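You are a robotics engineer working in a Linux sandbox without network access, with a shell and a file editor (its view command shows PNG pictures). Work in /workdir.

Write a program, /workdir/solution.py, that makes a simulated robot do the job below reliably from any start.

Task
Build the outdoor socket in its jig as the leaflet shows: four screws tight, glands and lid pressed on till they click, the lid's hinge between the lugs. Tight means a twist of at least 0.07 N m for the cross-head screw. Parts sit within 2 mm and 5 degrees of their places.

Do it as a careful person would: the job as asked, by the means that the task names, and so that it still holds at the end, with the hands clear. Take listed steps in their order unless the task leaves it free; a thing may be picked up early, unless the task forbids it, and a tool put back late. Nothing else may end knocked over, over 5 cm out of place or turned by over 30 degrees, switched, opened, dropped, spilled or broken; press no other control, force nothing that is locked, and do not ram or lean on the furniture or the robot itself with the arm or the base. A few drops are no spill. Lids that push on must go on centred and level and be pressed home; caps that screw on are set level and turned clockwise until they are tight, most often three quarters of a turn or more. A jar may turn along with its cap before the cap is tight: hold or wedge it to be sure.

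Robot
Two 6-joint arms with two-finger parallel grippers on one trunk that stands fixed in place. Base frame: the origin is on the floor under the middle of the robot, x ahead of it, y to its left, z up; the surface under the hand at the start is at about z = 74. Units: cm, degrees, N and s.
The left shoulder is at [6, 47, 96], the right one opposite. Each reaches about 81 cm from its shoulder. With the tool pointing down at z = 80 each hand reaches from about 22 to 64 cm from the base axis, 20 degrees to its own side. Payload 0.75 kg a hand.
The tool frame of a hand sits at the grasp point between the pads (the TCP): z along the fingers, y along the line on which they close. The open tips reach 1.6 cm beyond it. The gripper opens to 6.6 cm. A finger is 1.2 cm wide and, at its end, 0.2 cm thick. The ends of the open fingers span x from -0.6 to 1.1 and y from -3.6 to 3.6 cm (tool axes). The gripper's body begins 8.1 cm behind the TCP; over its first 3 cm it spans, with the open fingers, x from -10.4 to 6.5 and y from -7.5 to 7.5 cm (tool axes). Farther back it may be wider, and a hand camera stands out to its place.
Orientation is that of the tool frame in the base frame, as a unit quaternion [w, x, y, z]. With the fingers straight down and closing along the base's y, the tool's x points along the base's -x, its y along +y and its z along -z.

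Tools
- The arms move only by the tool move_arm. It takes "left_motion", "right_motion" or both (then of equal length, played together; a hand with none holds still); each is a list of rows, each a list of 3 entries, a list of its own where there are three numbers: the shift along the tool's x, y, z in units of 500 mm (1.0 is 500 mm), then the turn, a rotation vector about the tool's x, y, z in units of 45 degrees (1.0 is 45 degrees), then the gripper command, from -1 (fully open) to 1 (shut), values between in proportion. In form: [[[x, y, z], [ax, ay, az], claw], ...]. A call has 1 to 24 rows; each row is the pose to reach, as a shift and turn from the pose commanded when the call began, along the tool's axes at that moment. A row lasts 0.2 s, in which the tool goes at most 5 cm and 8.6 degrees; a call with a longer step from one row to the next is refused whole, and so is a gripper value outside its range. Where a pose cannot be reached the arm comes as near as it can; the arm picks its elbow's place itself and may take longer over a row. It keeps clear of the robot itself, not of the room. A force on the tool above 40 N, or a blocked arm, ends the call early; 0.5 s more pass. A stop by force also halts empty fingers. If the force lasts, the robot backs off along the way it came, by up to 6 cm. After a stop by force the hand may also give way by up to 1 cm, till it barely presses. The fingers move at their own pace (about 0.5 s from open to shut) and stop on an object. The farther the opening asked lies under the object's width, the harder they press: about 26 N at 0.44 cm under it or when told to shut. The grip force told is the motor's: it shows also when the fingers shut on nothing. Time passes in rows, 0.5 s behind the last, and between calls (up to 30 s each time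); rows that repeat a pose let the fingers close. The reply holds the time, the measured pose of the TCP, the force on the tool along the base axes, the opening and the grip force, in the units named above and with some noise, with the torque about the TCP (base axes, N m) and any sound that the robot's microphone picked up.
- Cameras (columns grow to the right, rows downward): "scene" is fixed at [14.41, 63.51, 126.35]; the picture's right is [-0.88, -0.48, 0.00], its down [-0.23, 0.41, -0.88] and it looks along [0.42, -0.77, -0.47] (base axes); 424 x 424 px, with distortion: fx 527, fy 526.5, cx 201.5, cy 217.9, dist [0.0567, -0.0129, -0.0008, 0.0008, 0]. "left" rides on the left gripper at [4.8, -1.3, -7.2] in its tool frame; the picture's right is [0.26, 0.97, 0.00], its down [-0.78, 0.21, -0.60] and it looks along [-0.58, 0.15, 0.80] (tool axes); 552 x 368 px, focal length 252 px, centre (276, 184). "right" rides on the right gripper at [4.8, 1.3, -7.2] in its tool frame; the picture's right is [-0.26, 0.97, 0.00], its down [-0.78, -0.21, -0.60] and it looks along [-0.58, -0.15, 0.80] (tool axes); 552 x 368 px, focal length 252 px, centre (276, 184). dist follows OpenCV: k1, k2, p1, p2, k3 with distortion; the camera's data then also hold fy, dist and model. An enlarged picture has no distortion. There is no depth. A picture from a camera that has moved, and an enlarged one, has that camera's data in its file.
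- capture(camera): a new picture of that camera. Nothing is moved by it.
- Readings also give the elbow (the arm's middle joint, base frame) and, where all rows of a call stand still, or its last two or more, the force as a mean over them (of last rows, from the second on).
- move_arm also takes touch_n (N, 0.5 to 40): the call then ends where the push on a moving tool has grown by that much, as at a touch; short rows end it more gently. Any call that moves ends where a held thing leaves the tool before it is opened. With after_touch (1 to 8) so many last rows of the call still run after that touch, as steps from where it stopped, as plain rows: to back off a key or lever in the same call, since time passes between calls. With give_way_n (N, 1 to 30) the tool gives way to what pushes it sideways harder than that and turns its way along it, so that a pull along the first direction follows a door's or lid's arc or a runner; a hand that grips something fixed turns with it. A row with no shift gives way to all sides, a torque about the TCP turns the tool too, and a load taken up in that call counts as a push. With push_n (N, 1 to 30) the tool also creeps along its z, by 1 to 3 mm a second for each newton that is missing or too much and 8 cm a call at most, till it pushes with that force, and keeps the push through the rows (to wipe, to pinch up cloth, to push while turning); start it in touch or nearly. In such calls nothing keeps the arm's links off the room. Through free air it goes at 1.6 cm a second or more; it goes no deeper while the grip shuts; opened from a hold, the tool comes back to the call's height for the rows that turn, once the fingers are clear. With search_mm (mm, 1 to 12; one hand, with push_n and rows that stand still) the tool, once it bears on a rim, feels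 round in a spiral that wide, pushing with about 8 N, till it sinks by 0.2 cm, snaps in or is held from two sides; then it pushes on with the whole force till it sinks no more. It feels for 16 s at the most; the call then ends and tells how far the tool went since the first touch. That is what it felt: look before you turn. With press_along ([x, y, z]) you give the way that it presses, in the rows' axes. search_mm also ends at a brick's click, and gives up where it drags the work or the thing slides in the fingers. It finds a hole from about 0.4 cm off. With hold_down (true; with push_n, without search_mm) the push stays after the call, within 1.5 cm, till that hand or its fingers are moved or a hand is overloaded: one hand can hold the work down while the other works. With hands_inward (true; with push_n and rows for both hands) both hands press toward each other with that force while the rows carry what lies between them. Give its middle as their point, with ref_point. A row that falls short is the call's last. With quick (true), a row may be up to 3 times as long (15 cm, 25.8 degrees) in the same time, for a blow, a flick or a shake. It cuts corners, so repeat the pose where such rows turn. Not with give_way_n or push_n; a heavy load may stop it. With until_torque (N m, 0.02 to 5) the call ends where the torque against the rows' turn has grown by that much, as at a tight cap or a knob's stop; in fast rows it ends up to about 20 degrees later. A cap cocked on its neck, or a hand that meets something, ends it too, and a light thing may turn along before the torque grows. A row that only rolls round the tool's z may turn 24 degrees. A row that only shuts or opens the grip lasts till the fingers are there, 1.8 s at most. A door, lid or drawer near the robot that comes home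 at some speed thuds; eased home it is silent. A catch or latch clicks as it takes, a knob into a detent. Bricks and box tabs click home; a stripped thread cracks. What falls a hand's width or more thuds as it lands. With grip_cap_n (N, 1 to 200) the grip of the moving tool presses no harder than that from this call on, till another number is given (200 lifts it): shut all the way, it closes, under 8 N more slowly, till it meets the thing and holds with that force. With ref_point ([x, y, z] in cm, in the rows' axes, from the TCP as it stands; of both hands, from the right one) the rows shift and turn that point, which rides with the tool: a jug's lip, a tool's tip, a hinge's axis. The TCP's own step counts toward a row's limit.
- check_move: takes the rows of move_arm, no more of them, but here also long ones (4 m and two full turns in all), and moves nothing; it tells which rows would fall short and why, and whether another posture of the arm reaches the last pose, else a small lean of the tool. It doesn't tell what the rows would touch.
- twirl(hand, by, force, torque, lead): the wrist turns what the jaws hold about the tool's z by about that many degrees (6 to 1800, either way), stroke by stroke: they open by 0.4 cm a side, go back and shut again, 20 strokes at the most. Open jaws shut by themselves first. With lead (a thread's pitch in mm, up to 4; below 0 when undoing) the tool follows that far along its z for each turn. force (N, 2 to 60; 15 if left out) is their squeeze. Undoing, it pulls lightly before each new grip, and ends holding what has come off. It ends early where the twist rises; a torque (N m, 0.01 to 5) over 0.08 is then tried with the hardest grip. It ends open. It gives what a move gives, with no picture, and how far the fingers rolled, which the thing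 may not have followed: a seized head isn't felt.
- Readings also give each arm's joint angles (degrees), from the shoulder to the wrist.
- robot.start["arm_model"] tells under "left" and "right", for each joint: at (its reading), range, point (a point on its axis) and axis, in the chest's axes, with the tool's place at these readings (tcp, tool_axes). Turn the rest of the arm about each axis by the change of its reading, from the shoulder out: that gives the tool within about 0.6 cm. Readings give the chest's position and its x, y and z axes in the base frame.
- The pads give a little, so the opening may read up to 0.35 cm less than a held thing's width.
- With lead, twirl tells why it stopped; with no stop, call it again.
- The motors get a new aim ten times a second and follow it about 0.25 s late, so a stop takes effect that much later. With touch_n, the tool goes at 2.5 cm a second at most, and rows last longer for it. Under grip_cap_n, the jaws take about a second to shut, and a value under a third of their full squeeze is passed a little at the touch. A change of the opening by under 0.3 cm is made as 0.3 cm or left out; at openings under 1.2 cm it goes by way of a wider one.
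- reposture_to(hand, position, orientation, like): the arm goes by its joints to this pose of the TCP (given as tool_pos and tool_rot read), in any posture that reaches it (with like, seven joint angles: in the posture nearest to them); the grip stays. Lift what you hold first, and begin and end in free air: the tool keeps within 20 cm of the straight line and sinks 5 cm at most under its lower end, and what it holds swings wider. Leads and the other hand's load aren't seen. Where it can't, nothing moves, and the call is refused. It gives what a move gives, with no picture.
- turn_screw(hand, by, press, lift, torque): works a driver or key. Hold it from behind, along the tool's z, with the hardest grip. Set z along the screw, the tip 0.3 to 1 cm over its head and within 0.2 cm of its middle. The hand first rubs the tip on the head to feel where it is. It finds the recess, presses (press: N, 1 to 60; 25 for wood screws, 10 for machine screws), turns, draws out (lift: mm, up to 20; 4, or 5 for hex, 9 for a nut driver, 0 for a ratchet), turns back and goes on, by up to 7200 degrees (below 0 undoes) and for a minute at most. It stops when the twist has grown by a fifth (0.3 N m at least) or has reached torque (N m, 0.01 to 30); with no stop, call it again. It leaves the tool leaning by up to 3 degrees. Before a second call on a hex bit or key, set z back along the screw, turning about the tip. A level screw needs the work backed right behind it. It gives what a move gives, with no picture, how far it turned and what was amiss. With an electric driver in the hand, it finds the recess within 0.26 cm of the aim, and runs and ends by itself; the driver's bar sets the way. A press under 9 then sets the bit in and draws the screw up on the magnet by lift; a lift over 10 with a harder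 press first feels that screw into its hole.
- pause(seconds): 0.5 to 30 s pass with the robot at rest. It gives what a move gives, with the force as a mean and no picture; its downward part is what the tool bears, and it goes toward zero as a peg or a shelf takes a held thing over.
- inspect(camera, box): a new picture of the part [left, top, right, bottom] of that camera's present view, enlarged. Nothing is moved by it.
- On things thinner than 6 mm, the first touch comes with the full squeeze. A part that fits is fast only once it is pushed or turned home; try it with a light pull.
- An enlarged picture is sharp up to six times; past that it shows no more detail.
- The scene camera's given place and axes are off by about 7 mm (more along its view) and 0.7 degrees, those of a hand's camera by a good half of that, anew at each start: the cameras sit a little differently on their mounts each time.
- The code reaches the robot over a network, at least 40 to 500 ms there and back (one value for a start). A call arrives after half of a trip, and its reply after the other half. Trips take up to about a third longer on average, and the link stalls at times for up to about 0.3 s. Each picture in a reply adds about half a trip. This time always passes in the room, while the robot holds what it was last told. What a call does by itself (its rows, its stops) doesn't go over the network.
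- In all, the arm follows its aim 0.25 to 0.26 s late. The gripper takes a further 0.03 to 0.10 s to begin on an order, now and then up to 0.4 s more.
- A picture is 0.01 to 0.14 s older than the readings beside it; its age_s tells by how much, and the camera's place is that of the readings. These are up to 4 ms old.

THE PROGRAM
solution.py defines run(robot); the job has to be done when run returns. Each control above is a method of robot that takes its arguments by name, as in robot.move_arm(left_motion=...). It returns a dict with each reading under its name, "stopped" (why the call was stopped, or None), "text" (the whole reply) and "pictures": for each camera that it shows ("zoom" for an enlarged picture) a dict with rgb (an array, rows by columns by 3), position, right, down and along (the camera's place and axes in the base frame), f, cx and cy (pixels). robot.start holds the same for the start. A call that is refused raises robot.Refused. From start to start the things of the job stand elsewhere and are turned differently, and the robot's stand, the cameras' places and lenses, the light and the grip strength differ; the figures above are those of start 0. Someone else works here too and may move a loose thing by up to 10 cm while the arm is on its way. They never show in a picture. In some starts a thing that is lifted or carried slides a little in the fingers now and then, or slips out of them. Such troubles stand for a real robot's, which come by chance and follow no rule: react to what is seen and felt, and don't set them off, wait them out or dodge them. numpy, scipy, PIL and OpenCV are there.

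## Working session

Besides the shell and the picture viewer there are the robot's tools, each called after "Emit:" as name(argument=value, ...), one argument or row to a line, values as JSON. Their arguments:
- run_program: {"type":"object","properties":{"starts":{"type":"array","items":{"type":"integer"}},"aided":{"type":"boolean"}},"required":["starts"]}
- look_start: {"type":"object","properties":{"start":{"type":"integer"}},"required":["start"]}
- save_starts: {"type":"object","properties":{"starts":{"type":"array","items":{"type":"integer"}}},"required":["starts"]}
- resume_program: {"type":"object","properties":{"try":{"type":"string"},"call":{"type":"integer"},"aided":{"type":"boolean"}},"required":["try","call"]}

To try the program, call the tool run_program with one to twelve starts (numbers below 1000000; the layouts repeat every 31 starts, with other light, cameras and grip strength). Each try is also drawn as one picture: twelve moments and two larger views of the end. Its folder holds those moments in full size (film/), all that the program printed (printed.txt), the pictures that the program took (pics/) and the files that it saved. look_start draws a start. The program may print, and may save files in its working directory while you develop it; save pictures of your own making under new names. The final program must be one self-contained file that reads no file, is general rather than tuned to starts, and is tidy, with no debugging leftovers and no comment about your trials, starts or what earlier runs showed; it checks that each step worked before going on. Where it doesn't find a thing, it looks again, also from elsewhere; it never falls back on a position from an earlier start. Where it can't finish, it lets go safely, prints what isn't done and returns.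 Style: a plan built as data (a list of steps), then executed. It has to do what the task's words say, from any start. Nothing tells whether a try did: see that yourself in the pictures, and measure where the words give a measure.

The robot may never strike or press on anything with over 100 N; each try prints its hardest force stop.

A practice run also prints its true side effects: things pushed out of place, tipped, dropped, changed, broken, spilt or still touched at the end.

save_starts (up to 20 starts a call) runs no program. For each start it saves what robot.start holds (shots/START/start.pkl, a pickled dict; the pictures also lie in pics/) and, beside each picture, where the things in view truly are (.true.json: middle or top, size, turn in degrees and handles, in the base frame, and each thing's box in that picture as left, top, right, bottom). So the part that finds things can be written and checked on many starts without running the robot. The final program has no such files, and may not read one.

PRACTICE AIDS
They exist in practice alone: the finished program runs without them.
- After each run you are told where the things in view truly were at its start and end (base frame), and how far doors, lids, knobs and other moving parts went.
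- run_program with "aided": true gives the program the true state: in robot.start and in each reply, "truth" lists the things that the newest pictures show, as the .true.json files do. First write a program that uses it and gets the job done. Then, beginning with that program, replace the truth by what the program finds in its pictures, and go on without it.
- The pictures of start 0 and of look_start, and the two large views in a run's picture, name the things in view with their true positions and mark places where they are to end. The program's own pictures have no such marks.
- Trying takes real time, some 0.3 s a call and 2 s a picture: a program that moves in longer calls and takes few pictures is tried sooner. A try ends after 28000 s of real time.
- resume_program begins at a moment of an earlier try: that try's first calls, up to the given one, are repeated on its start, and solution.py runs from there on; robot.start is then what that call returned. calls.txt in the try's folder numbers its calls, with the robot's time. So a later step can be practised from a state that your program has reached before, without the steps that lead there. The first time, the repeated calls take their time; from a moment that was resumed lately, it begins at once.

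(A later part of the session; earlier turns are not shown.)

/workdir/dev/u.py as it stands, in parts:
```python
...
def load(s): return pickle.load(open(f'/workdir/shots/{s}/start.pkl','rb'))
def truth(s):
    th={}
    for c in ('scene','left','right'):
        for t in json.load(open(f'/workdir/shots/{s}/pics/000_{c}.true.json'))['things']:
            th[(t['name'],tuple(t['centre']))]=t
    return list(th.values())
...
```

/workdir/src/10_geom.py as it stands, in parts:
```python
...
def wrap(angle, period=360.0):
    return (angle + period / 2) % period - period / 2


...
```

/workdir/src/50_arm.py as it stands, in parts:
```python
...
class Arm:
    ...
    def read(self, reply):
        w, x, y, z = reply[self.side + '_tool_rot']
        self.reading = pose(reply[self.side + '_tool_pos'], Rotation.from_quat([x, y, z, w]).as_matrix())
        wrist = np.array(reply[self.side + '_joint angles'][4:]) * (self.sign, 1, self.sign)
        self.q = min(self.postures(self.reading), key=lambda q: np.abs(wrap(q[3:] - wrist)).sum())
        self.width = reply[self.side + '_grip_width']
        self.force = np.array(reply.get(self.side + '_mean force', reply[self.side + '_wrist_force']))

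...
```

```bash
cd /workdir; cat src/70_eyes.py; cat dev/e1.py dev/lib.py dev/m.py; for s in 1 5 9 28; do echo == $s; grep -v '^\.\.\.\.' runs/016_start$s/printed.txt | cut -c1-220; done
```

```text
# ---------------------------------------------------------------- looking

# Where a hand goes to look over the bench: side, TCP, heading and lean.
LOOKOUTS = [('right', (33, -12, 105), 0, 0), ('right', (36, -27, 106), 0, 0), ('left', (33, 12, 105), 0, 0),
            ('left', (38, 25, 104), 0, 0), ('right', (42, -8, 103), 10, 8), ('left', (46, 12, 103), -10, 8),
            ('right', (26, -14, 106), 0, -10), ('left', (25, 20, 106), 0, -10), ('left', (34, 4, 102), -30, 10),
            ('right', (34, -4, 102), 35, 10), ('right', (32, -24, 105), -25, 5), ('left', (34, 26, 104), 25, 5)]
SURE = 0.62      # share of its outline that a thing must show


def colour_masks(rgb, table):
    """Which pixels are blue, white, dark or brown beside the table's wood."""
    c = np.log(rgb + 8)
    c -= np.median(c[table], 0)
    cool, light, green = c[..., 2] - c[..., 0], c[..., 1], c[..., 2] - c[..., 1]
    blue = (cool > 1.0) & (green > 0.55)
    return {'blue': blue, 'white': (cool > 0.22) & (light > -0.55) & ~blue,
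            'dark': (cool > 0) & (light < -0.55) & ~blue,
            'brown': (light < -0.5) & (c[..., 0] - light > 0.03) & (cool < 0.45)}


class Eyes(Bench):
    """Finds the things in the pictures of the hands' cameras."""

    def __init__(self, robot):
        super().__init__(robot)
        for arm in self.arms:
            arm.lens = Picture(robot.start['pictures'][arm.side])
            arm.camera = inv(arm.reading) @ arm.lens.T
            self.calibrate(arm, arm.lens)

    @staticmethod
    def calibrate(arm, pic):
        """Finds how the camera sits on the hand from the outline of the fingers."""
        fit = refine(pic, make_fingers(arm.width), inv(arm.camera), prior=spread(0.4, 0.7, 0.5, 0.6),
                     widths=(12, 8, 4, 2, 1, 0.8), spacing=2)
        if fit.score > 0.5:
            arm.camera = inv(fit.T)

    def snap(self, arm, points=None, margin=0.5):
        """A new picture, enlarged on these points."""
        box = np.r_[0, 0, arm.lens.size]
        if points is not None:
            C = apply(inv(arm.T @ arm.camera), points)
            u = np.clip(arm.lens.pixels(C), 0, arm.lens.size)
            half = (u.max(0) - u.min(0)) / 2 + margin * arm.lens.f / max(C[:, 2].mean(), 3)
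            half = np.clip((half / arm.lens.size).max(), 1 / 12, 0.5) * arm.lens.size
            middle = np.clip((u.max(0) + u.min(0)) / 2, half, arm.lens.size - half)
            box = np.r_[middle - half, middle + half]
        pic = Picture(self.robot.inspect(camera=arm.side, box=[int(round(v)) for v in box])['pictures']['zoom'])
        if arm.mount is None:
            arm.mount = inv(arm.reading) @ pic.T
        arm.reading = pic.T @ inv(arm.mount)
        return pic

    def around(self, arm, thing, T):
        """The shapes that may hide a thing at T or lie behind it, in the camera's frame."""
        view = inv(arm.T @ arm.camera)
        shapes = [(make_fingers(round(arm.width, 2)), inv(arm.camera))]
        sight = apply(view @ T, thing.shape.centre)
        for t, pose_ in [(t, t.T) for t in self.placed()] + ([(arm.held, arm.T @ arm.grip)] if arm.held else []):
            centre = apply(view @ pose_, t.shape.centre)
            spans = np.degrees(t.radius / norm(centre) + thing.radius / norm(sight))
            if t is not thing and angle_between(centre, sight) < 1.2 * spans:
                shapes.append((t.shape, view @ pose_))
        return shapes

    def match(self, arm, pic, thing, guesses, reach, prior):
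        """The pose near one of the guesses that suits the picture best, in the camera's frame."""
        view = inv(arm.T @ arm.camera)
        scale = pic.f / max(apply(view @ guesses[0], thing.shape.centre)[2], 3)
        grain = float(np.clip(0.03 * thing.radius * scale, 1, 6))
        others = self.around(arm, thing, guesses[0])
        fits = [Fit(view @ T) for T in guesses]
        if reach:
            fits = sweep(pic, thing.shape, [f.T for f in fits], reach * scale, others, grain, keep=3)
        fits = [refine(pic, thing.shape, f.T, others, prior, widths=(2.2 * grain, 1.2 * grain, max(0.6 * grain, 1)))
                for f in fits]
        best = max(fits, key=lambda f: f.score * f.count / (f.count + 15), default=Fit(view @ guesses[0]))
        if grain > 1:
            best = refine(pic, thing.shape, best.T, others, prior, widths=(1.5, 1.0, 1.0), spacing=3)
        centre = apply(best.T, thing.shape.centre)
        whole = pic.pixels(apply(best.T, thing.spots))
        hidden = cast(others, pic.rays(whole))[0] < centre[2] - thing.radius
        best.shown = np.mean(pic.holds(whole) & ~hidden)
        return best

    @staticmethod
    def anchor(arm, thing, fit, height):
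        """Corrects the hand's pose by a thing that is known to lie level at a height; gives the thing's pose."""
        arm.tilt = swing((arm.T @ arm.camera @ fit.T)[:3, 2], Z) @ arm.tilt
        if thing.fixed:
            arm.tilt = rot(Z * wrap(yaw_of(thing.T) - yaw_of(arm.T @ arm.camera @ fit.T), thing.period)) @ arm.tilt
            arm.shift += thing.T[:3, 3] - (arm.T @ arm.camera @ fit.T)[:3, 3]
            return thing.T
        arm.shift[2] += height - (arm.T @ arm.camera @ fit.T)[2, 3]
        return levelled(arm.T @ arm.camera @ fit.T)

    @staticmethod
    def spun(thing, T, step):
        """The pose T turned about its own axis in all the ways that look different."""
        return [T @ turned(Z * a) for a in np.arange(0, min(thing.period, 90 if thing.shape is BOX else 360) or 1, step)]

    def spots(self, arm, pic, thing):
        """Places on the bench where the picture has a patch of the thing's colour and size."""
        view, cell = inv(arm.T @ arm.camera), 0.5
        grid = np.stack(np.meshgrid(np.arange(20, BACK, cell), np.arange(-44, 44, cell), indexing='ij'), -1)

        def pixels(z):
            return pic.pixels(apply(view, np.dstack([grid, np.full(grid.shape[:2], z)])))

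        rays = pic.rays(np.mgrid[2:pic.size[1]:4, 2:pic.size[0]:4].reshape(2, -1).T[:, ::-1])
        hidden = cast([(make_fingers(round(arm.width, 2)), inv(arm.camera))] +
                      [(t.shape, view @ t.T) for t in self.placed() if t.colour and t is not thing], rays)[2] >= 0
        hidden = cv2.dilate(hidden.reshape((pic.size[1] + 1) // 4, -1).astype(np.uint8), np.ones((3, 3)))
        hidden = cv2.resize(hidden, tuple(pic.size), interpolation=cv2.INTER_NEAREST) > 0
        u = pixels(TABLE)
        u = u[pic.holds(u)].astype(int)
        u = u[~hidden[u[:, 1], u[:, 0]]]
        mask = colour_masks(pic.smooth, (u[:, 1], u[:, 0]))[thing.colour] & ~hidden
        shape = thing.shape
        body = shape.solids[0].points
        u = pixels(thing.height + body[:, 2].mean()).astype(np.float32)
        top = cv2.remap(mask.astype(np.float32), u[..., 0], u[..., 1], cv2.INTER_LINEAR)
        size = np.sqrt(np.prod(np.ptp(body[:, :2], axis=0))) / cell
        top = cv2.morphologyEx(top, cv2.MORPH_CLOSE, np.ones((int(min(size, 10)) | 1,) * 2), borderValue=0)
        patch = cv2.GaussianBlur(top, (0, 0), 0.35 * size) - 0.8 * cv2.GaussianBlur(top, (0, 0), 0.9 * size)
        found = []
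        while len(found) < 5 and patch.max() > 0.09:
            place = grid[np.unravel_index(patch.argmax(), patch.shape)]
            patch[norm(grid - place, axis=2) < max(size * cell, 3)] = 0
            found.append(flat(*place, thing.height))
        return found

    def likely(self, arm, pic, thing):
        """Poses at which a wide picture may show the thing, the best first."""
        fits = [self.match(arm, pic, thing, self.spun(thing, T, 12), 1 + 0.4 * thing.radius, spread(3, 1, 2, 8))
                for T in self.spots(arm, pic, thing)]
        fits = sorted((f for f in fits if f.shown > 0.75 and f.score > 0.4), key=lambda f: -f.score)
        return [(arm.T @ arm.camera @ f.T, f.score) for f in fits[:2]]

    def discover(self, arm, pic, thing):
        """Looks for a thing in a wide picture, and makes sure of it in an enlarged one."""
        for T, sc in self.likely(arm, pic, thing):
            close = self.snap(arm, apply(T, thing.shape.points), 1.2)
            fit = self.match(arm, close, thing, self.spun(thing, T, 10), 1.0, spread(3, 3, 4, 8))
            W = arm.T @ arm.camera @ fit.T
            upright = angle_between(W[:3, 2], Z) < 10 and abs(W[2, 3] - thing.height) < 3.5
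            print('  discover', thing.name, W[:3, 3].round(1), round(sc, 2), round(fit.score, 2), fit.count, fit.shown, upright)  # DEV
            if fit.score > SURE and fit.shown > 0.75 and upright:
                thing.T = self.anchor(arm, thing, fit, thing.height)
                return True
        return False

    def search(self, things, lookouts=LOOKOUTS):
        """Looks over the bench from one place after another till all of these things are found."""
        for side, position, heading, lean in lookouts:
            if all(t.T is not None for t in things):
                return
            arm = getattr(self, side)
            self.travel(arm, pose(position, pointing(heading, lean)))
            pic = self.snap(arm)
            if self.jig.T is not None:
                self.bearings(arm)
            for thing in things:
                if thing.T is None and self.discover(arm, pic, thing) and thing is self.jig:
                    self.jig.T, self.jig.fixed = pose(self.jig.T[:3, 3]), True
                    self.bearings(arm)
        lost = [t.name for t in things if t.T is None]
        if lost:
            raise Trouble('could not find the ' + ', the '.join(lost))

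    def bearings(self, arm, reach=4.0):
        """Corrects the hand's pose by the jig, if that is in view."""
        C = apply(inv(arm.T @ arm.camera), self.jig.middle)
        if C[2] < 5 or not arm.lens.holds(arm.lens.pixels(C), 0):
            return False
        pic = self.snap(arm, apply(self.jig.T, JIG.points), reach)
        fit = self.match(arm, pic, self.jig, [self.jig.T @ turned(Z * a) for a in (-4, 0, 4)], reach, spread(3, 3, 4, 5))
        print('  bearings', arm.side, round(fit.score, 2), fit.count)  # DEV
        if fit.score > 0.5 and fit.count > 150:
            self.anchor(arm, self.jig, fit, PLATE)
            return True
        return False
np.set_printoptions(suppress=True,linewidth=200,precision=2)
import pickle,time
def run(robot):
    b=Eyes(robot)
    try: b.search(b.things[:8])
    except Trouble as e: print(e)
    for t in b.things[:8]: print(t.name,None if t.T is None else (t.T[:3,3],round(yaw_of(t.T))))
    for a in b.arms: print(a.shift,rotvec(a.tilt))
    pickle.dump({t.name:t.T for t in b.things},open('found.pkl','wb'))
    print('.'*3000)
import glob,sys
sys.path.insert(0,'/workdir/dev')
from u import save,mont,load,truth
import pickle,json,time
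import os
for _f in sorted(glob.glob('/workdir/src/*.py')):
    if os.path.basename(_f)<os.environ.get('UPTO','89'): exec(compile(open(_f).read(),_f,'exec'))
np.set_printoptions(suppress=True,linewidth=200,precision=3)
def picfile(run,i):
    f=glob.glob(f'/workdir/runs/{run:03d}_*/pics/{i:03d}_*.png')[0]
    d=json.load(open(f[:-3]+'json')); d['rgb']=cv2.imread(f)[...,::-1].copy(); return Picture(d)
def draw(pic,items,k=2,crop=True,gain=1.0):
    im=cv2.resize(np.clip(pic.rgb*float(gain),0,255).astype(np.uint8),None,fx=k,fy=k,interpolation=cv2.INTER_CUBIC); us=[]
    for i,(sh,T) in enumerate(items):
        o=Outline(pic,sh,T,[x for j,x in enumerate(items) if j!=i],3.0)
        if not len(o.P): continue
        u,n,off,w=o.search(pic,T,3); g=(w*np.exp(-.5*(off/1.)**2)).max(1)
        if i==0: us=u
        for p,q,sg in zip(u,g,o.signed):
            c=((0,255,0) if sg else (0,255,255)) if q>.3 else ((255,0,0) if sg else (255,0,255))
            x,y=np.round((p+.5)*k-.5).astype(int); im[max(y,0):y+2,max(x,0):x+2]=c
    if crop and len(us):
        a=np.maximum((us.min(0)-15)*k,0).astype(int); b=((us.max(0)+15)*k).astype(int); im=im[a[1]:b[1],a[0]:b[0]]
    return im
def tune(make,par,free,obs,iters=6,widths=(3,1.5,1),step=0.01,verbose=True,prior=None):
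    "obs: list of [pic,T,others]; refines poses and the shape's parameters together"
    for it in range(iters):
        wd=widths[min(it*len(widths)//iters,len(widths)-1)]
        sh=make(**par); H=np.eye(len(free))/0.3**2; b=np.zeros(len(free))
        shp=[make(**{**par,k:par[k]+step}) for k in free]; sc=[]
        from scipy.spatial import cKDTree
        for ob in obs:
            pic=ob[0]; f=refine(pic,sh,ob[1],ob[2],widths=(wd,),prior=prior); ob[1]=T=f.T; sc.append(f.score)
            o=Outline(pic,sh,T,ob[2],2.0); u,n,off,w=o.search(pic,T,int(2.5*wd+2))
            near=w*np.exp(-.5*(off/wd)**2); tot=near.sum(1); r=(near*off).sum(1)/np.maximum(tot,1e-9); W=tot/(tot+.25)
            J=o.slopes(pic,T,np.zeros(3)); K=[]
            for s2 in shp:
                o2=Outline(pic,s2,T,ob[2],2.0); u2,n2=o2.project(pic,T)
                dd,ii=cKDTree(np.c_[u2,n2*6]).query(np.c_[u,n*6])
                K.append(np.where(dd<2.5,np.sum((u2[ii]-u)*unit(n+n2[ii]),1)/step,0))
            K=np.array(K).T; A=(J.T*W)@J+(np.eye(6)*1e-3 if prior is None else prior); B=(J.T*W)@K; Ai=inv(A)
            H+=(K.T*W)@K-B.T@Ai@B; b+=(K.T*W)@r-B.T@Ai@((J.T*W)@r)
        d=np.linalg.solve(H,b)
        for k,x in zip(free,d): par[k]+=float(np.clip(x,-.15,.15))
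    if verbose: print({k:round(v,3) for k,v in par.items()},'\n sd',np.sqrt(np.diag(inv(H))),'\n scores',np.round(sc,2))
    return par
def rectify(pic,T,o,a,b,ra,rb,ppc=40,gain=1.,grid=1.):
    "plane o+a*s+b*t in the frame T (camera frame); s to the right, t upward"
    s=np.arange(ra[0],ra[1],1/ppc); t=np.arange(rb[1],rb[0],-1/ppc); S,Tt=np.meshgrid(s,t)
    u=pic.pixels(apply(T,np.array(o)+S[...,None]*np.array(a)+Tt[...,None]*np.array(b))).astype(np.float32)
    im=np.clip(cv2.remap(pic.rgb,u[...,0],u[...,1],cv2.INTER_CUBIC)*float(gain),0,255).astype(np.uint8)
    for x in np.arange(np.ceil(ra[0]/grid)*grid,ra[1],grid):
        i=int(round((x-ra[0])*ppc)); im[::4,min(i,im.shape[1]-1)]=(255,0,0) if abs(x)<1e-6 else (0,255,0); cv2.putText(im,f'{x:g}',(i+1,10),0,.35,(255,255,0))
    for y in np.arange(np.ceil(rb[0]/grid)*grid,rb[1],grid):
        j=int(round((rb[1]-y)*ppc)); im[min(j,im.shape[0]-1),::4]=(255,0,0) if abs(y)<1e-6 else (0,255,0); cv2.putText(im,f'{y:g}',(0,j-1),0,.35,(255,255,0))
    return im
import sys,glob; sys.path.insert(0,'/workdir/dev')
from u import *
# usage: m.py run ncol scale idx...
run=glob.glob(f'/workdir/runs/{int(sys.argv[1]):03d}_*')[0]
fs=sorted(glob.glob(run+'/pics/*.png'))
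sel=[]
for a in sys.argv[4:]:
    if '-' in a: lo,hi=map(int,a.split('-')); sel+=[f for f in fs if lo<=int(f.split('/')[-1].split('_')[0])<=hi]
    else: sel+=[f for f in fs if int(f.split('/')[-1].split('_')[0])==int(a)]
ims=[]
for f in sel:
    im=cv2.imread(f); sc=float(sys.argv[3])
    if sc!=1: im=cv2.resize(im,None,fx=sc,fy=sc,interpolation=cv2.INTER_CUBIC if sc>1 else cv2.INTER_AREA)
    cv2.putText(im,f.split('/')[-1][:-4],(2,12),0,.45,(0,255,255),1); ims.append(im)
cv2.imwrite('/tmp/a.png',mont(ims,int(sys.argv[2])))
== 1
  discover jig [50.9 -5.5 75.4] 0.72 0.59 803 0.76 True
  discover stand [ 40.4 -22.4  75.7] 1.0 0.78 453 1.0 True
  discover electric driver [ 57.2 -18.9  73.2] 0.99 0.93 231 1.0 True
  discover insert [40.9  9.6 76.3] 0.91 0.9 708 1.0 True
  discover gasket [43.6 23.1 75.4] 0.91 0.84 511 0.8125 True
  discover terminal strip [46.2  0.  72.3] 0.47 0.26 224 0.9166666666666666 True
  discover terminal strip [ 43.6 -19.9  72.2] 0.46 0.28 105 0.4583333333333333 True
  discover box [37.2 33.1 74.2] 0.81 0.91 761 1.0 True
  discover lid [57.5 22.3 74. ] 0.94 0.92 188 1.0 True
  discover terminal strip [35.5 18.7 74. ] 0.81 0.97 285 1.0 True
  discover jig [50.4 -5.1 75.8] 0.76 0.74 1014 1.0 True
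  bearings right 0.77 783
jig (array([50.4 , -5.03, 76.  ]), 0)
stand (array([ 37.52, -20.3 ,  75.3 ]), 154)
electric driver (array([ 59.99, -20.4 ,  74.6 ]), -3)
box (array([36.89, 33.31, 74.  ]), 60)
insert (array([40.81,  9.77, 76.9 ]), -166)
lid (array([56.93, 22.55, 74.  ]), 142)
gasket (array([43.49, 22.84, 75.3 ]), 148)
terminal strip (array([36.22, 19.02, 74.  ]), 54)
[ 0.    0.   -0.11] [1.38 0.44 0.02]
[-0.04  0.06  0.43] [ 1.49  0.75 -0.89]
== 5
  discover jig [50.9 -5.  75.7] 0.79 0.6 828 0.77 True
  discover stand [ 44.7 -28.4  76.2] 1.0 0.96 357 0.875 True
  discover electric driver [ 58.7 -24.1  74.2] 0.94 0.91 236 1.0 True
  discover gasket [46.9 -1.3 73.4] 0.43 0.34 428 0.875 True
  discover gasket [46.4 -8.2 75.6] 0.43 0.31 560 1.0 True
  discover terminal strip [49.3 10.3 78.3] 0.53 0.38 226 0.75 False
  discover jig [49.9 -5.  74.8] 0.7 0.66 999 0.92 True
  bearings right 0.7 767
  bearings left 0.92 192
  discover box [51.   9.1 74.7] 0.85 0.9 863 1.0 True
  discover lid [56.  23.7 73.9] 0.99 0.94 192 1.0 True
  discover gasket [41.6 23.3 75.5] 0.92 0.98 568 1.0 True
  discover terminal strip [64.4  6.7 73.9] 0.5 0.97 210 1.0 True
  bearings left 0.81 317
  discover insert [49.1 36.9 78.3] 0.88 0.92 740 1.0 True
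jig (array([50.01, -4.66, 76.  ]), 0)
stand (array([ 43.71, -28.97,  75.3 ]), -177)
electric driver (array([ 59.19, -23.27,  74.6 ]), 0)
box (array([50.48,  9.18, 74.  ]), 35)
insert (array([49.4 , 35.98, 76.9 ]), 3)
lid (array([55.48, 23.33, 74.  ]), -85)
gasket (array([42.09, 23.64, 75.3 ]), 95)
terminal strip (array([64.55,  6.76, 74.  ]), 146)
[-0.12 -0.93  0.04] [-0.04 -1.07 -1.21]
[-0.4   0.24  0.41] [ 1.15  0.83 -0.95]
== 9
  discover jig [ 50.1 -15.3  75.5] 0.73 0.69 1068 1.0 True
  bearings right 0.69 817
  discover stand [ 40.3 -33.   75.4] 1.0 0.99 398 0.9107142857142857 True
  discover electric driver [ 57.1 -31.5  75. ] 0.94 0.92 222 0.6666666666666666 True
  discover electric driver [ 56.9 -31.4  75.3] 0.81 0.92 230 0.6376811594202898 True
  discover box [42.   7.3 74.1] 0.84 0.9 893 1.0 True
  discover insert [ 35.4 -14.4  76.7] 0.94 0.85 696 1.0 True
  discover lid [59.4 -3.9 74. ] 1.0 0.91 188 1.0 True
  discover terminal strip [ 71.4 -12.1  70.5] 0.42 0.25 187 1.0 True
  bearings right 0.72 473
  discover electric driver [ 57.1 -32.1  75.3] 0.99 0.93 239 1.0 True
  bearings left 0.91 146
  discover gasket [54.6 13.1 74.6] 0.92 1.0 444 1.0 True
  discover terminal strip [46.8 25.7 73.8] 0.59 0.98 261 1.0 True
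jig (array([ 50.74, -14.34,  76.  ]), 0)
stand (array([ 40.17, -32.97,  75.3 ]), 147)
electric driver (array([ 57.51, -32.15,  74.6 ]), 1)
box (array([41.86,  7.37, 74.  ]), 62)
insert (array([ 35.26, -14.4 ,  76.9 ]), 168)
lid (array([58.69, -3.69, 74.  ]), 144)
gasket (array([55.59, 13.27, 75.3 ]), 65)
terminal strip (array([47.46, 26.1 , 74.  ]), -42)
[ 0.    0.   -0.29] [ 1.01 -2.99 -0.01]
[ 0.48  0.87 -0.42] [ 1.34 -1.96 -3.33]
== 28
  discover jig [55.5 -6.6 75.5] 0.73 0.64 1142 1.0 True
  bearings right 0.62 856
  discover stand [ 70.2 -28.3  72. ] 0.76 0.61 377 0.9821428571428571 False
  discover electric driver [ 65.6 -23.7  75.4] 0.98 0.9 225 1.0 True
  discover box [37.5 13.6 73.7] 0.63 0.75 789 0.7638888888888888 True
  discover gasket [ 49.1 -19.3  78.3] 0.44 0.29 514 1.0 True
  discover gasket [ 53.2 -19.3  77. ] 0.43 0.26 454 1.0 True
  discover terminal strip [ 52.2 -27.3  79.8] 0.47 0.2 201 0.7916666666666666 False
  bearings right 0.74 191
  discover stand [ 53.5 -25.5  75.5] 1.0 0.97 417 1.0 True
  bearings left 0.95 56
  discover insert [62.2  7.  77.6] 0.88 0.87 539 1.0 True
  discover lid [65.9 21.8 73.9] 1.0 0.88 161 1.0 True
  discover terminal strip [48.5 18.8 74.3] 0.66 0.97 217 1.0 True
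  bearings left 0.0 0
  discover gasket [51.8 31.2 75.7] 0.93 0.97 533 1.0 True
jig (array([55.88, -6.13, 76.  ]), 0)
stand (array([ 54.94, -26.34,  75.3 ]), -176)
electric driver (array([ 65.41, -23.73,  74.6 ]), -4)
box (array([37.43, 13.65, 74.  ]), 80)
insert (array([61.86,  8.18, 76.9 ]), -104)
lid (array([65.45, 20.62, 74.  ]), -28)
gasket (array([51.04, 31.04, 75.3 ]), 158)
terminal strip (array([49.36, 19.9 , 74.  ]), -124)
[ 0.    0.   -0.19] [ 1.94  1.41 -0.03]
[ 1.1  -2.02 -0.92] [ 0.77 -2.31  2.65]
```

```bash
cd /workdir; ls runs/016_start1 runs/016_start1/pics | head -50; cat runs/016_start1/calls.txt | cut -c1-150 | head -40; cat shots/1/pics/*scene.true.json | python3 -c "
import json,sys
d=json.load(sys.stdin)
for t in (d if isinstance(d,list) else d.get('things',d)): print(t)"; cat dev/u.py
```

```text
runs/016_start1:
calls.txt
film
film.png
found.pkl
pics
printed.txt
solution.py

runs/016_start1/pics:
000_left.json
000_left.png
000_right.json
000_right.png
000_scene.json
000_scene.png
006_zoom.json
006_zoom.png
007_zoom.json
007_zoom.png
008_zoom.json
008_zoom.png
009_zoom.json
009_zoom.png
010_zoom.json
010_zoom.png
011_zoom.json
011_zoom.png
012_zoom.json
012_zoom.png
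014_zoom.json
014_zoom.png
017_zoom.json
017_zoom.png
021_zoom.json
021_zoom.png
022_zoom.json
022_zoom.png
024_zoom.json
024_zoom.png
025_zoom.json
025_zoom.png
028_zoom.json
028_zoom.png
032_zoom.json
032_zoom.png
033_zoom.json
033_zoom.png
034_zoom.json
034_zoom.png
1 0.1 s check_move
2 3.9 s move_arm
3 4.0 s check_move
4 5.9 s move_arm
5 6.0 s inspect
6 6.6 s inspect
7 6.9 s inspect
8 7.6 s inspect
9 9.5 s inspect
10 10.3 s inspect
11 11.3 s inspect
12 11.4 s inspect
13 11.7 s check_move
14 14.4 s move_arm
15 14.5 s inspect
16 16.8 s check_move
17 20.8 s move_arm
18 20.8 s inspect
19 23.0 s inspect
20 23.4 s inspect
21 24.1 s inspect
22 24.3 s check_move
23 27.0 s move_arm
24 27.1 s inspect
25 27.4 s check_move
26 31.2 s move_arm
27 31.3 s inspect
28 31.8 s inspect
29 32.1 s inspect
{'name': 'large socket box', 'centre': [36.8, 33.6, 76.5], 'size': [6.0, 6.0, 5.0], 'yaw': 61.0, 'tilt': 0, 'foot_top_z': [74.0, 79.0], 'box': [136, 324, 192, 391]}
{'name': 'terminal strip', 'centre': [36.1, 18.6, 74.7], 'size': [3.4, 1.6, 1.4], 'yaw': -125.0, 'tilt': 0, 'foot_top_z': [74.0, 75.4], 'box': [194, 299, 215, 316]}
{'name': 'large gasket', 'centre': [44.0, 22.9, 75.4], 'size': [6.0, 6.0, 0.2], 'yaw': -123.0, 'tilt': 0, 'foot_top_z': [75.3, 75.5], 'box': [130, 294, 176, 324]}
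{'name': 'large socket insert', 'centre': [40.9, 9.6, 76.2], 'size': [6.0, 6.2, 4.4], 'yaw': 102.0, 'tilt': 0, 'foot_top_z': [74.0, 78.4], 'box': [180, 255, 215, 283]}
{'name': 'large cable gland', 'centre': [43.3, -19.4, 75.5], 'size': [2.4, 2.4, 2.3], 'yaw': 63.0, 'tilt': 0, 'foot_top_z': [74.4, 76.7], 'box': [226, 205, 235, 213]}
{'name': 'large cable gland', 'centre': [40.0, -25.7, 75.5], 'size': [2.4, 2.4, 2.3], 'yaw': 63.0, 'tilt': 0, 'foot_top_z': [74.4, 76.7], 'box': [246, 198, 255, 205]}
{'name': 'cross-head screw', 'centre': [40.4, -15.8, 75.2], 'size': [0.9, 0.9, 2.0], 'yaw': 63.0, 'tilt': 0, 'foot_top_z': [74.2, 76.2]}
{'name': 'cross-head screw', 'centre': [38.7, -19.0, 75.2], 'size': [0.9, 0.9, 2.0], 'yaw': 63.0, 'tilt': 0, 'foot_top_z': [74.2, 76.2]}
{'name': 'cross-head screw', 'centre': [37.1, -22.2, 75.2], 'size': [0.9, 0.9, 2.0], 'yaw': 63.0, 'tilt': 0, 'foot_top_z': [74.2, 76.2]}
{'name': 'cross-head screw', 'centre': [35.4, -25.4, 75.2], 'size': [0.9, 0.9, 2.0], 'yaw': 63.0, 'tilt': 0, 'foot_top_z': [74.2, 76.2]}
{'name': 'large socket lid', 'centre': [57.5, 22.8, 74.6], 'size': [5.3, 6.4, 1.2], 'yaw': 52.0, 'tilt': 0, 'foot_top_z': [74.0, 75.2], 'box': [71, 284, 102, 307]}
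{'name': 'screw stand', 'centre': [39.8, -21.7, 74.6], 'size': [17.0, 9.0, 1.3], 'yaw': -117.0, 'tilt': 0, 'foot_top_z': [74.0, 75.3], 'box': [210, 196, 282, 230]}
{'name': 'electric cross screwdriver', 'centre': [60.3, -21.0, 89.9], 'size': [4.2, 4.2, 13.4], 'yaw': -93.0, 'tilt': 0, 'foot_top_z': [83.2, 96.6], 'box': [159, 117, 181, 172]}
{'name': 'way bar (green end pushed in: it drives in; red: o', 'centre': [59.9, -21.0, 84.8], 'moves': 'slides', 'axis': [-1.0, 0.05, -0.01], 'now': 0.5, 'shut_open': [-0.5, 0.5], 'box': [162, 163, 181, 169]}
{'name': 'cross screwdriver', 'centre': [60.0, -29.3, 84.1], 'size': [3.2, 2.8, 19.0], 'yaw': -93.0, 'tilt': 1, 'foot_top_z': [74.6, 93.6], 'box': [180, 122, 190, 169]}
{'name': 'electric cross screwdriver shaft', 'centre': [60.4, -21.0, 79.5], 'moves': 'turns', 'axis': [-0.01, 0.0, 1.0], 'pivot': [60.4, -21.0, 74.6], 'now': -0.0, 'shut_open': [0.0, 360.0]}
import numpy as np, cv2, pickle, json
def load(s): return pickle.load(open(f'/workdir/shots/{s}/start.pkl','rb'))
def truth(s):
    th={}
    for c in ('scene','left','right'):
        for t in json.load(open(f'/workdir/shots/{s}/pics/000_{c}.true.json'))['things']:
            th[(t['name'],tuple(t['centre']))]=t
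    return list(th.values())
def proj(p,X):
    X=np.asarray(X,float); d=X-np.asarray(p['position'])
    z=d@np.asarray(p['along']); x=d@np.asarray(p['right'])/z; y=d@np.asarray(p['down'])/z
    if 'dist' in p:
        k1,k2,p1,p2,k3=p['dist']; r2=x*x+y*y; g=1+k1*r2+k2*r2*r2+k3*r2**3
        x,y=x*g+2*p1*x*y+p2*(r2+2*x*x), y*g+p1*(r2+2*y*y)+2*p2*x*y
    return np.stack([p['f']*x+p['cx'],p.get('fy',p['f'])*y+p['cy']],-1)
def ortho(p,z,x0,x1,y0,y1,ppc):
    xs=np.arange(x1,x0,-1/ppc); ys=np.arange(y1,y0,-1/ppc)
    Y,X=np.meshgrid(ys,xs)
    uv=proj(p,np.stack([X,Y,np.full_like(X,z)],-1)).astype(np.float32)
    return cv2.remap(p['rgb'],uv[...,0],uv[...,1],cv2.INTER_CUBIC)
def save(n,rgb): cv2.imwrite(n,rgb[...,::-1])
def mont(ims,n):
    h=max(i.shape[0] for i in ims); w=max(i.shape[1] for i in ims)
    ims=[np.pad(i,((0,h-i.shape[0]),(0,w-i.shape[1]),(0,0))) for i in ims]
    while len(ims)%n: ims.append(np.zeros_like(ims[0]))
    return np.vstack([np.hstack(ims[r:r+n]) for r in range(0,len(ims),n)])
```

```bash
cd /workdir; export OMP_NUM_THREADS=1 OPENBLAS_NUM_THREADS=1; python3 - <<'E'
exec(open('dev/lib.py').read())
import collections
for s in range(31):
    th=truth(s); d=collections.defaultdict(list)
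    for t in th: d[t['name']].append(t)
    def f(n):
        return '(%4.0f %4.0f %4.0f)'%(*d[n][0]['centre'][:2],wrap(d[n][0]['yaw']+90)) if d[n] else '(      ?       )'
    print(s,*[n[-5:]+f(n) for n in ('large socket box','terminal strip','large gasket','large socket insert','large socket lid','screw stand','electric cross screwdriver')])
print(set(t['name'] for s in range(31) for t in truth(s)))
print(load(0).keys())
E
```

```text
0 t box(  32  -10  -96) strip(  47    7  179) asket(  39   15   24) nsert(  61   -7   89) t lid(  54   14   33) stand(  42  -28  -23) river(  60  -20   -7)
1 t box(  37   34  151) strip(  36   19  -35) asket(  44   23  -33) nsert(  41   10 -168) t lid(  58   23  142) stand(  40  -22  -27) river(  60  -21   -3)
2 t box(  44   10   -8) strip(  39  -15    6) asket(  43   25   22) nsert(  62    7   54) t lid(  62   18   54) stand(  46  -29    4) river(  61  -18  -14)
3 t box(  38   -7  -14) strip(  46  -16    8) asket(  64   27  -37) nsert(  65   -5  -12) t lid(  58   13  132) stand(  50  -32   -6) river(  65  -31   -3)
4 t box(  52   11   87) strip(  61   15  136) asket(  45   28  -33) nsert(  27    1  -51) t lid(  56   24    0) stand(  49  -29    9) river(  60  -19    2)
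5 t box(  52    9   34) strip(  65    6 -124) asket(  43   23    5) nsert(  50   37    3) t lid(  57   23  -84) stand(  44  -28    2) river(  60  -24    1)
6 t box(  51   11  -94) strip(  39    8   70) asket(  35   23   29) nsert(  63    8  167) t lid(  62   21 -129) stand(  39  -21   15) river(  65  -25  -30)
7 t box(  47   11   33) strip(  32   16    1) asket(  38   24    1) nsert(  59   -6  148) t lid(  48   25  -37) stand(  38  -20  -30) river(  60  -25   22)
8 t box(  32   14  157) strip(  39  -10  153) asket(  50   28    9) nsert(  49    7   36) t lid(  61   19   71) stand(  41  -28   18) river(  64  -22   14)
9 t box(  42    7  -28) strip(  46   26   49) asket(  56   13  -24) nsert(  35  -15  168) t lid(  59   -5  144) stand(  40  -34  -33) river(  58  -33    2)
10 t box(  34   -6  131) strip(  61    2   12) asket(  44   33    1) nsert(  52    8   91) t lid(  60   26    4) stand(  49  -25   -2) river(  61  -21   -6)
11 t box(  49    5  -15) strip(  38   19 -140) asket(  47   24   24) nsert(  39  -23   69) t lid(  60   15  -94) stand(  52  -28   -3) river(  62  -28    0)
12 t box(  38   -6   -5) strip(  57    5  -31) asket(  36   22    3) nsert(  39    9   56) t lid(  49   26   10) stand(  48  -24   -5) river(  60  -22   -6)
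13 t box(  50    9   20) strip(  34   30  -26) asket(  40   19    8) nsert(  39    7 -127) t lid(  62   16 -134) stand(  45  -23   -4) river(  61  -19    0)
14 t box(  38    3  126) strip(  59    6   22) asket(  47   27    9) nsert(  40   17  101) t lid(  57   17   23) stand(  38  -21  -26) river(  62  -20    1)
15 t box(  34    3  136) strip(  57    0  137) asket(  44   13    0) nsert(  64   25  -91) t lid(  55   16 -148) stand(  38  -32  -33) river(  58  -29    1)
16 t box(  31    4  131) strip(  50   17   -1) asket(  38   30   17) nsert(  60  -10  125) t lid(  56   10  170) stand(  40  -22  -21) river(  59  -23   12)
17 t box(  37    7  -97) strip(  36   -5    1) asket(  38   21   -2) nsert(  26   17 -151) t lid(  53   20  -98) stand(  40  -27   -4) river(  63  -25  -20)
18 t box(  41    9 -139) strip(  38   -4  166) asket(  44   33   -5) nsert(  36  -11 -101) t lid(  47   22 -165) stand(  44  -29    6) river(  60  -21    2)
19 t box(  40    9  162) strip(  50   11   21) asket(  44   32  -15) nsert(  34   -6 -110) t lid(  62    6   63) stand(  42  -23  -30) river(  60  -22    4)
20 t box(  45   11  -60) strip(  52  -14  163) asket(  43   26   20) nsert(  56    7 -121) t lid(  55   17 -117) stand(  36  -19   -1) river(  61  -24    0)
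21 t box(  32   -1 -155) strip(  33   14 -117) asket(  46   27  -31) nsert(  49    8  -67) t lid(  50   17   92) stand(  35  -23   24) river(  58  -20    3)
22 t box(  34    4 -168) strip(  56    9  -42) asket(  54   28   22) nsert(  31   20   84) t lid(  47   10 -124) stand(  47  -27    6) river(  60  -20   -9)
23 t box(  38   -3 -110) strip(  58   21 -144) asket(  48   24  -39) nsert(  63    0    4) t lid(  64   11  117) stand(  43  -26  -17) river(  59  -20   12)
24 t box(  47   12   80) strip(  36   23 -169) asket(  50   31  -24) nsert(  39    2   75) t lid(  56   15  -26) stand(  44  -29  -24) river(  58  -21   -1)
25 t box(  52    9  -84) strip(  60   32 -177) asket(  44   21  -16) nsert(  42   -4   -3) t lid(  63    8 -112) stand(  46  -22  -16) river(  62  -26   -1)
26 t box(  39    7  -50) strip(  49    6 -157) asket(  38   29   14) nsert(  42  -10 -176) t lid(  55   21   -5) stand(  40  -27   31) river(  60  -24    6)
27 t box(  34   14  155) strip(  63  -11  126) asket(  60   31   -9) nsert(  39   -3   52) t lid(  47   18 -124) stand(  42  -24   -4) river(  59  -21   16)
28 t box(  37   15 -100) strip(  50   20  -36) asket(  52   31  -24) nsert(  62    8 -106) t lid(  66   21  -29) stand(  53  -24    3) river(  66  -23   -3)
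29 t box(  42   19   91) strip(  61   -4   87) asket(  54   32   31) nsert(  36    4   52) t lid(  62   17   34) stand(  41  -24   25) river(  60  -26   20)
30 t box(  30   -3  -13) strip(  62    1 -103) asket(  41    5   -3) nsert(  36  -13   82) t lid(  54   10   -7) stand(  39  -31  -32) river(  61  -31    2)
{'large socket insert', 'terminal strip', 'cross-head screw', 'gasket rest', 'large socket lid', 'cross screwdriver', 'large cable gland', 'tool block', 'way bar (green end pushed in: it drives in; red: o', 'large socket box', 'electric cross screwdriver', 'terminal cover', 'electric cross screwdriver shaft', 'spring clip', 'screw stand', 'large gasket'}
dict_keys(['stopped', 'text', 'clock', 'left_tool_pos', 'left_tool_rot', 'left_wrist_force', 'left_moment', 'left_grip_width', 'left_finger_force', 'left_joint angles', 'left_elbow', 'right_tool_pos', 'right_tool_rot', 'right_wrist_force', 'right_moment', 'right_grip_width', 'right_finger_force', 'right_joint angles', 'right_elbow', 'chest position', 'chest axes', 'pictures', 'arm_model'])
```

View /workdir/runs/016_start1/pics/008_zoom.png

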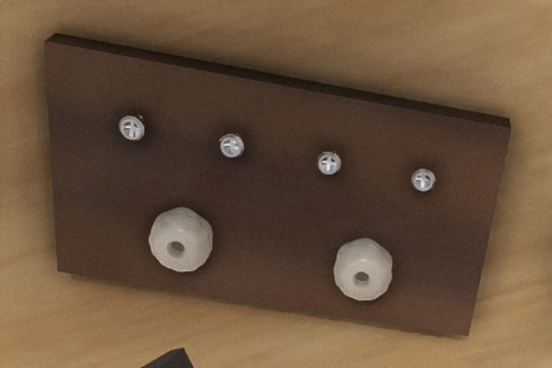

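```bash
cd /workdir; export OMP_NUM_THREADS=1 OPENBLAS_NUM_THREADS=1; cat dev/t_find.py; python3 - <<'E'
exec(open('dev/lib.py').read())
for s in (0,1,5,9):
    th=truth(s)
    g=[t for t in th if t['name'] in ('large gasket','gasket rest','tool block','electric cross screwdriver shaft','electric cross screwdriver','cross screwdriver')]
    for t in g: print(s,{k:v for k,v in t.items() if k!='box'})
E
ls runs; cat runs/014_start0/calls.txt | tail -3
```

```text
import sys; sys.path.insert(0,'/workdir/dev')
from lib import *
class Rb: pass
N={'stand':'screw stand','electric driver':'electric cross screwdriver','box':'large socket box','insert':'large socket insert','lid':'large socket lid','gasket':'large gasket','terminal strip':'terminal strip'}
for s in range(int(sys.argv[1]),31,2):
    rb=Rb(); rb.start=load(s); b=Eyes(rb); out='%2d'%s
    for arm in b.arms:
        tr={t['name']:t for t in json.load(open(f'/workdir/shots/{s}/pics/000_{arm.side}.true.json'))['things']}
        pic=arm.lens; out+=' |%s|'%arm.side[0]
        for t in b.things[:8]:
            L=b.likely(arm,pic,t); x=tr.get(N.get(t.name))
            if t is b.jig:
                if L: out+=' jig %.1f %.1f %.0f (%.2f)'%(*L[0][0][:2,3],wrap(yaw_of(L[0][0]),90),L[0][1])
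                continue
            ok=[x is not None and norm(apply(T,t.shape.centre)[:2]-x['centre'][:2])<4 for T,sc in L]
            if any(ok): out+=' %s%s.%02d'%(t.name[:2],'' if ok[0] else '2',L[ok.index(True)][1]*99)
            elif L: out+=' (%s!%02d)'%(t.name[:2],L[0][1]*99)
            if x is not None and 'box' in x and not any(ok):
                view=inv(arm.T@arm.camera); bx=np.array(x['box']); u=np.array([[bx[i],bx[j]] for i in (0,2) for j in (1,3)],float)
                if pic.holds(u).all() and (cast([(make_fingers(6.6),inv(arm.camera))],pic.rays(u))[2]<0).all(): out+=' MISS-'+t.name[:3]
    print(out,flush=True)
0 {'name': 'large gasket', 'centre': [38.7, 15.2, 75.4], 'size': [6.0, 6.0, 0.2], 'yaw': -66.0, 'tilt': 0, 'foot_top_z': [75.3, 75.5]}
0 {'name': 'gasket rest', 'centre': [38.7, 15.2, 74.6], 'size': [4.0, 8.0, 1.3], 'yaw': -66.0, 'tilt': 0, 'foot_top_z': [74.0, 75.3]}
0 {'name': 'electric cross screwdriver', 'centre': [60.5, -20.0, 89.9], 'size': [4.2, 4.2, 13.4], 'yaw': -97.0, 'tilt': 0, 'foot_top_z': [83.2, 96.6]}
0 {'name': 'cross screwdriver', 'centre': [59.6, -28.3, 84.1], 'size': [3.2, 2.8, 19.0], 'yaw': -97.0, 'tilt': 1, 'foot_top_z': [74.6, 93.6]}
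1 {'name': 'large gasket', 'centre': [44.0, 22.9, 75.4], 'size': [6.0, 6.0, 0.2], 'yaw': -123.0, 'tilt': 0, 'foot_top_z': [75.3, 75.5]}
1 {'name': 'electric cross screwdriver', 'centre': [60.3, -21.0, 89.9], 'size': [4.2, 4.2, 13.4], 'yaw': -93.0, 'tilt': 0, 'foot_top_z': [83.2, 96.6]}
1 {'name': 'cross screwdriver', 'centre': [60.0, -29.3, 84.1], 'size': [3.2, 2.8, 19.0], 'yaw': -93.0, 'tilt': 1, 'foot_top_z': [74.6, 93.6]}
1 {'name': 'electric cross screwdriver shaft', 'centre': [60.4, -21.0, 79.5], 'moves': 'turns', 'axis': [-0.01, 0.0, 1.0], 'pivot': [60.4, -21.0, 74.6], 'now': -0.0, 'shut_open': [0.0, 360.0]}
5 {'name': 'large gasket', 'centre': [43.1, 23.2, 75.4], 'size': [6.0, 6.0, 0.2], 'yaw': -85.0, 'tilt': 0, 'foot_top_z': [75.3, 75.5]}
5 {'name': 'gasket rest', 'centre': [43.1, 23.2, 74.6], 'size': [4.0, 8.0, 1.3], 'yaw': -85.0, 'tilt': 0, 'foot_top_z': [74.0, 75.3]}
5 {'name': 'electric cross screwdriver', 'centre': [59.8, -24.0, 89.9], 'size': [4.2, 4.2, 13.4], 'yaw': -89.0, 'tilt': 0, 'foot_top_z': [83.2, 96.6]}
5 {'name': 'cross screwdriver', 'centre': [60.0, -32.4, 84.1], 'size': [3.2, 2.8, 19.0], 'yaw': -89.0, 'tilt': 1, 'foot_top_z': [74.6, 93.6]}
5 {'name': 'electric cross screwdriver shaft', 'centre': [59.9, -24.0, 79.5], 'moves': 'turns', 'axis': [-0.01, 0.0, 1.0], 'pivot': [59.9, -24.0, 74.6], 'now': -0.0, 'shut_open': [0.0, 360.0]}
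5 {'name': 'tool block', 'centre': [60.0, -28.3, 77.5], 'size': [19.0, 7.0, 7.0], 'yaw': -89.0, 'tilt': 0, 'foot_top_z': [74.0, 81.0]}
9 {'name': 'large gasket', 'centre': [55.6, 13.3, 75.4], 'size': [6.0, 6.0, 0.2], 'yaw': -114.0, 'tilt': 0, 'foot_top_z': [75.3, 75.5]}
9 {'name': 'electric cross screwdriver', 'centre': [57.5, -32.9, 89.9], 'size': [4.2, 4.2, 13.4], 'yaw': -88.0, 'tilt': 0, 'foot_top_z': [83.2, 96.6]}
9 {'name': 'cross screwdriver', 'centre': [57.8, -41.2, 84.1], 'size': [3.2, 2.8, 19.0], 'yaw': -88.0, 'tilt': 1, 'foot_top_z': [74.6, 93.6]}
9 {'name': 'gasket rest', 'centre': [55.6, 13.3, 74.6], 'size': [4.0, 8.0, 1.3], 'yaw': -114.0, 'tilt': 0, 'foot_top_z': [74.0, 75.3]}
003_start10
004_start15
005_start15
006_start15
007_start15
008_start0
008_start1
008_start28
009_start0
009_start28
010_start0
011_start0
012_start0
013_start0
014_start0
015_start0
016_start1
016_start28
016_start5
016_start9
24 49.4 s move_arm
25 50.3 s move_arm
26 50.4 s capture
```

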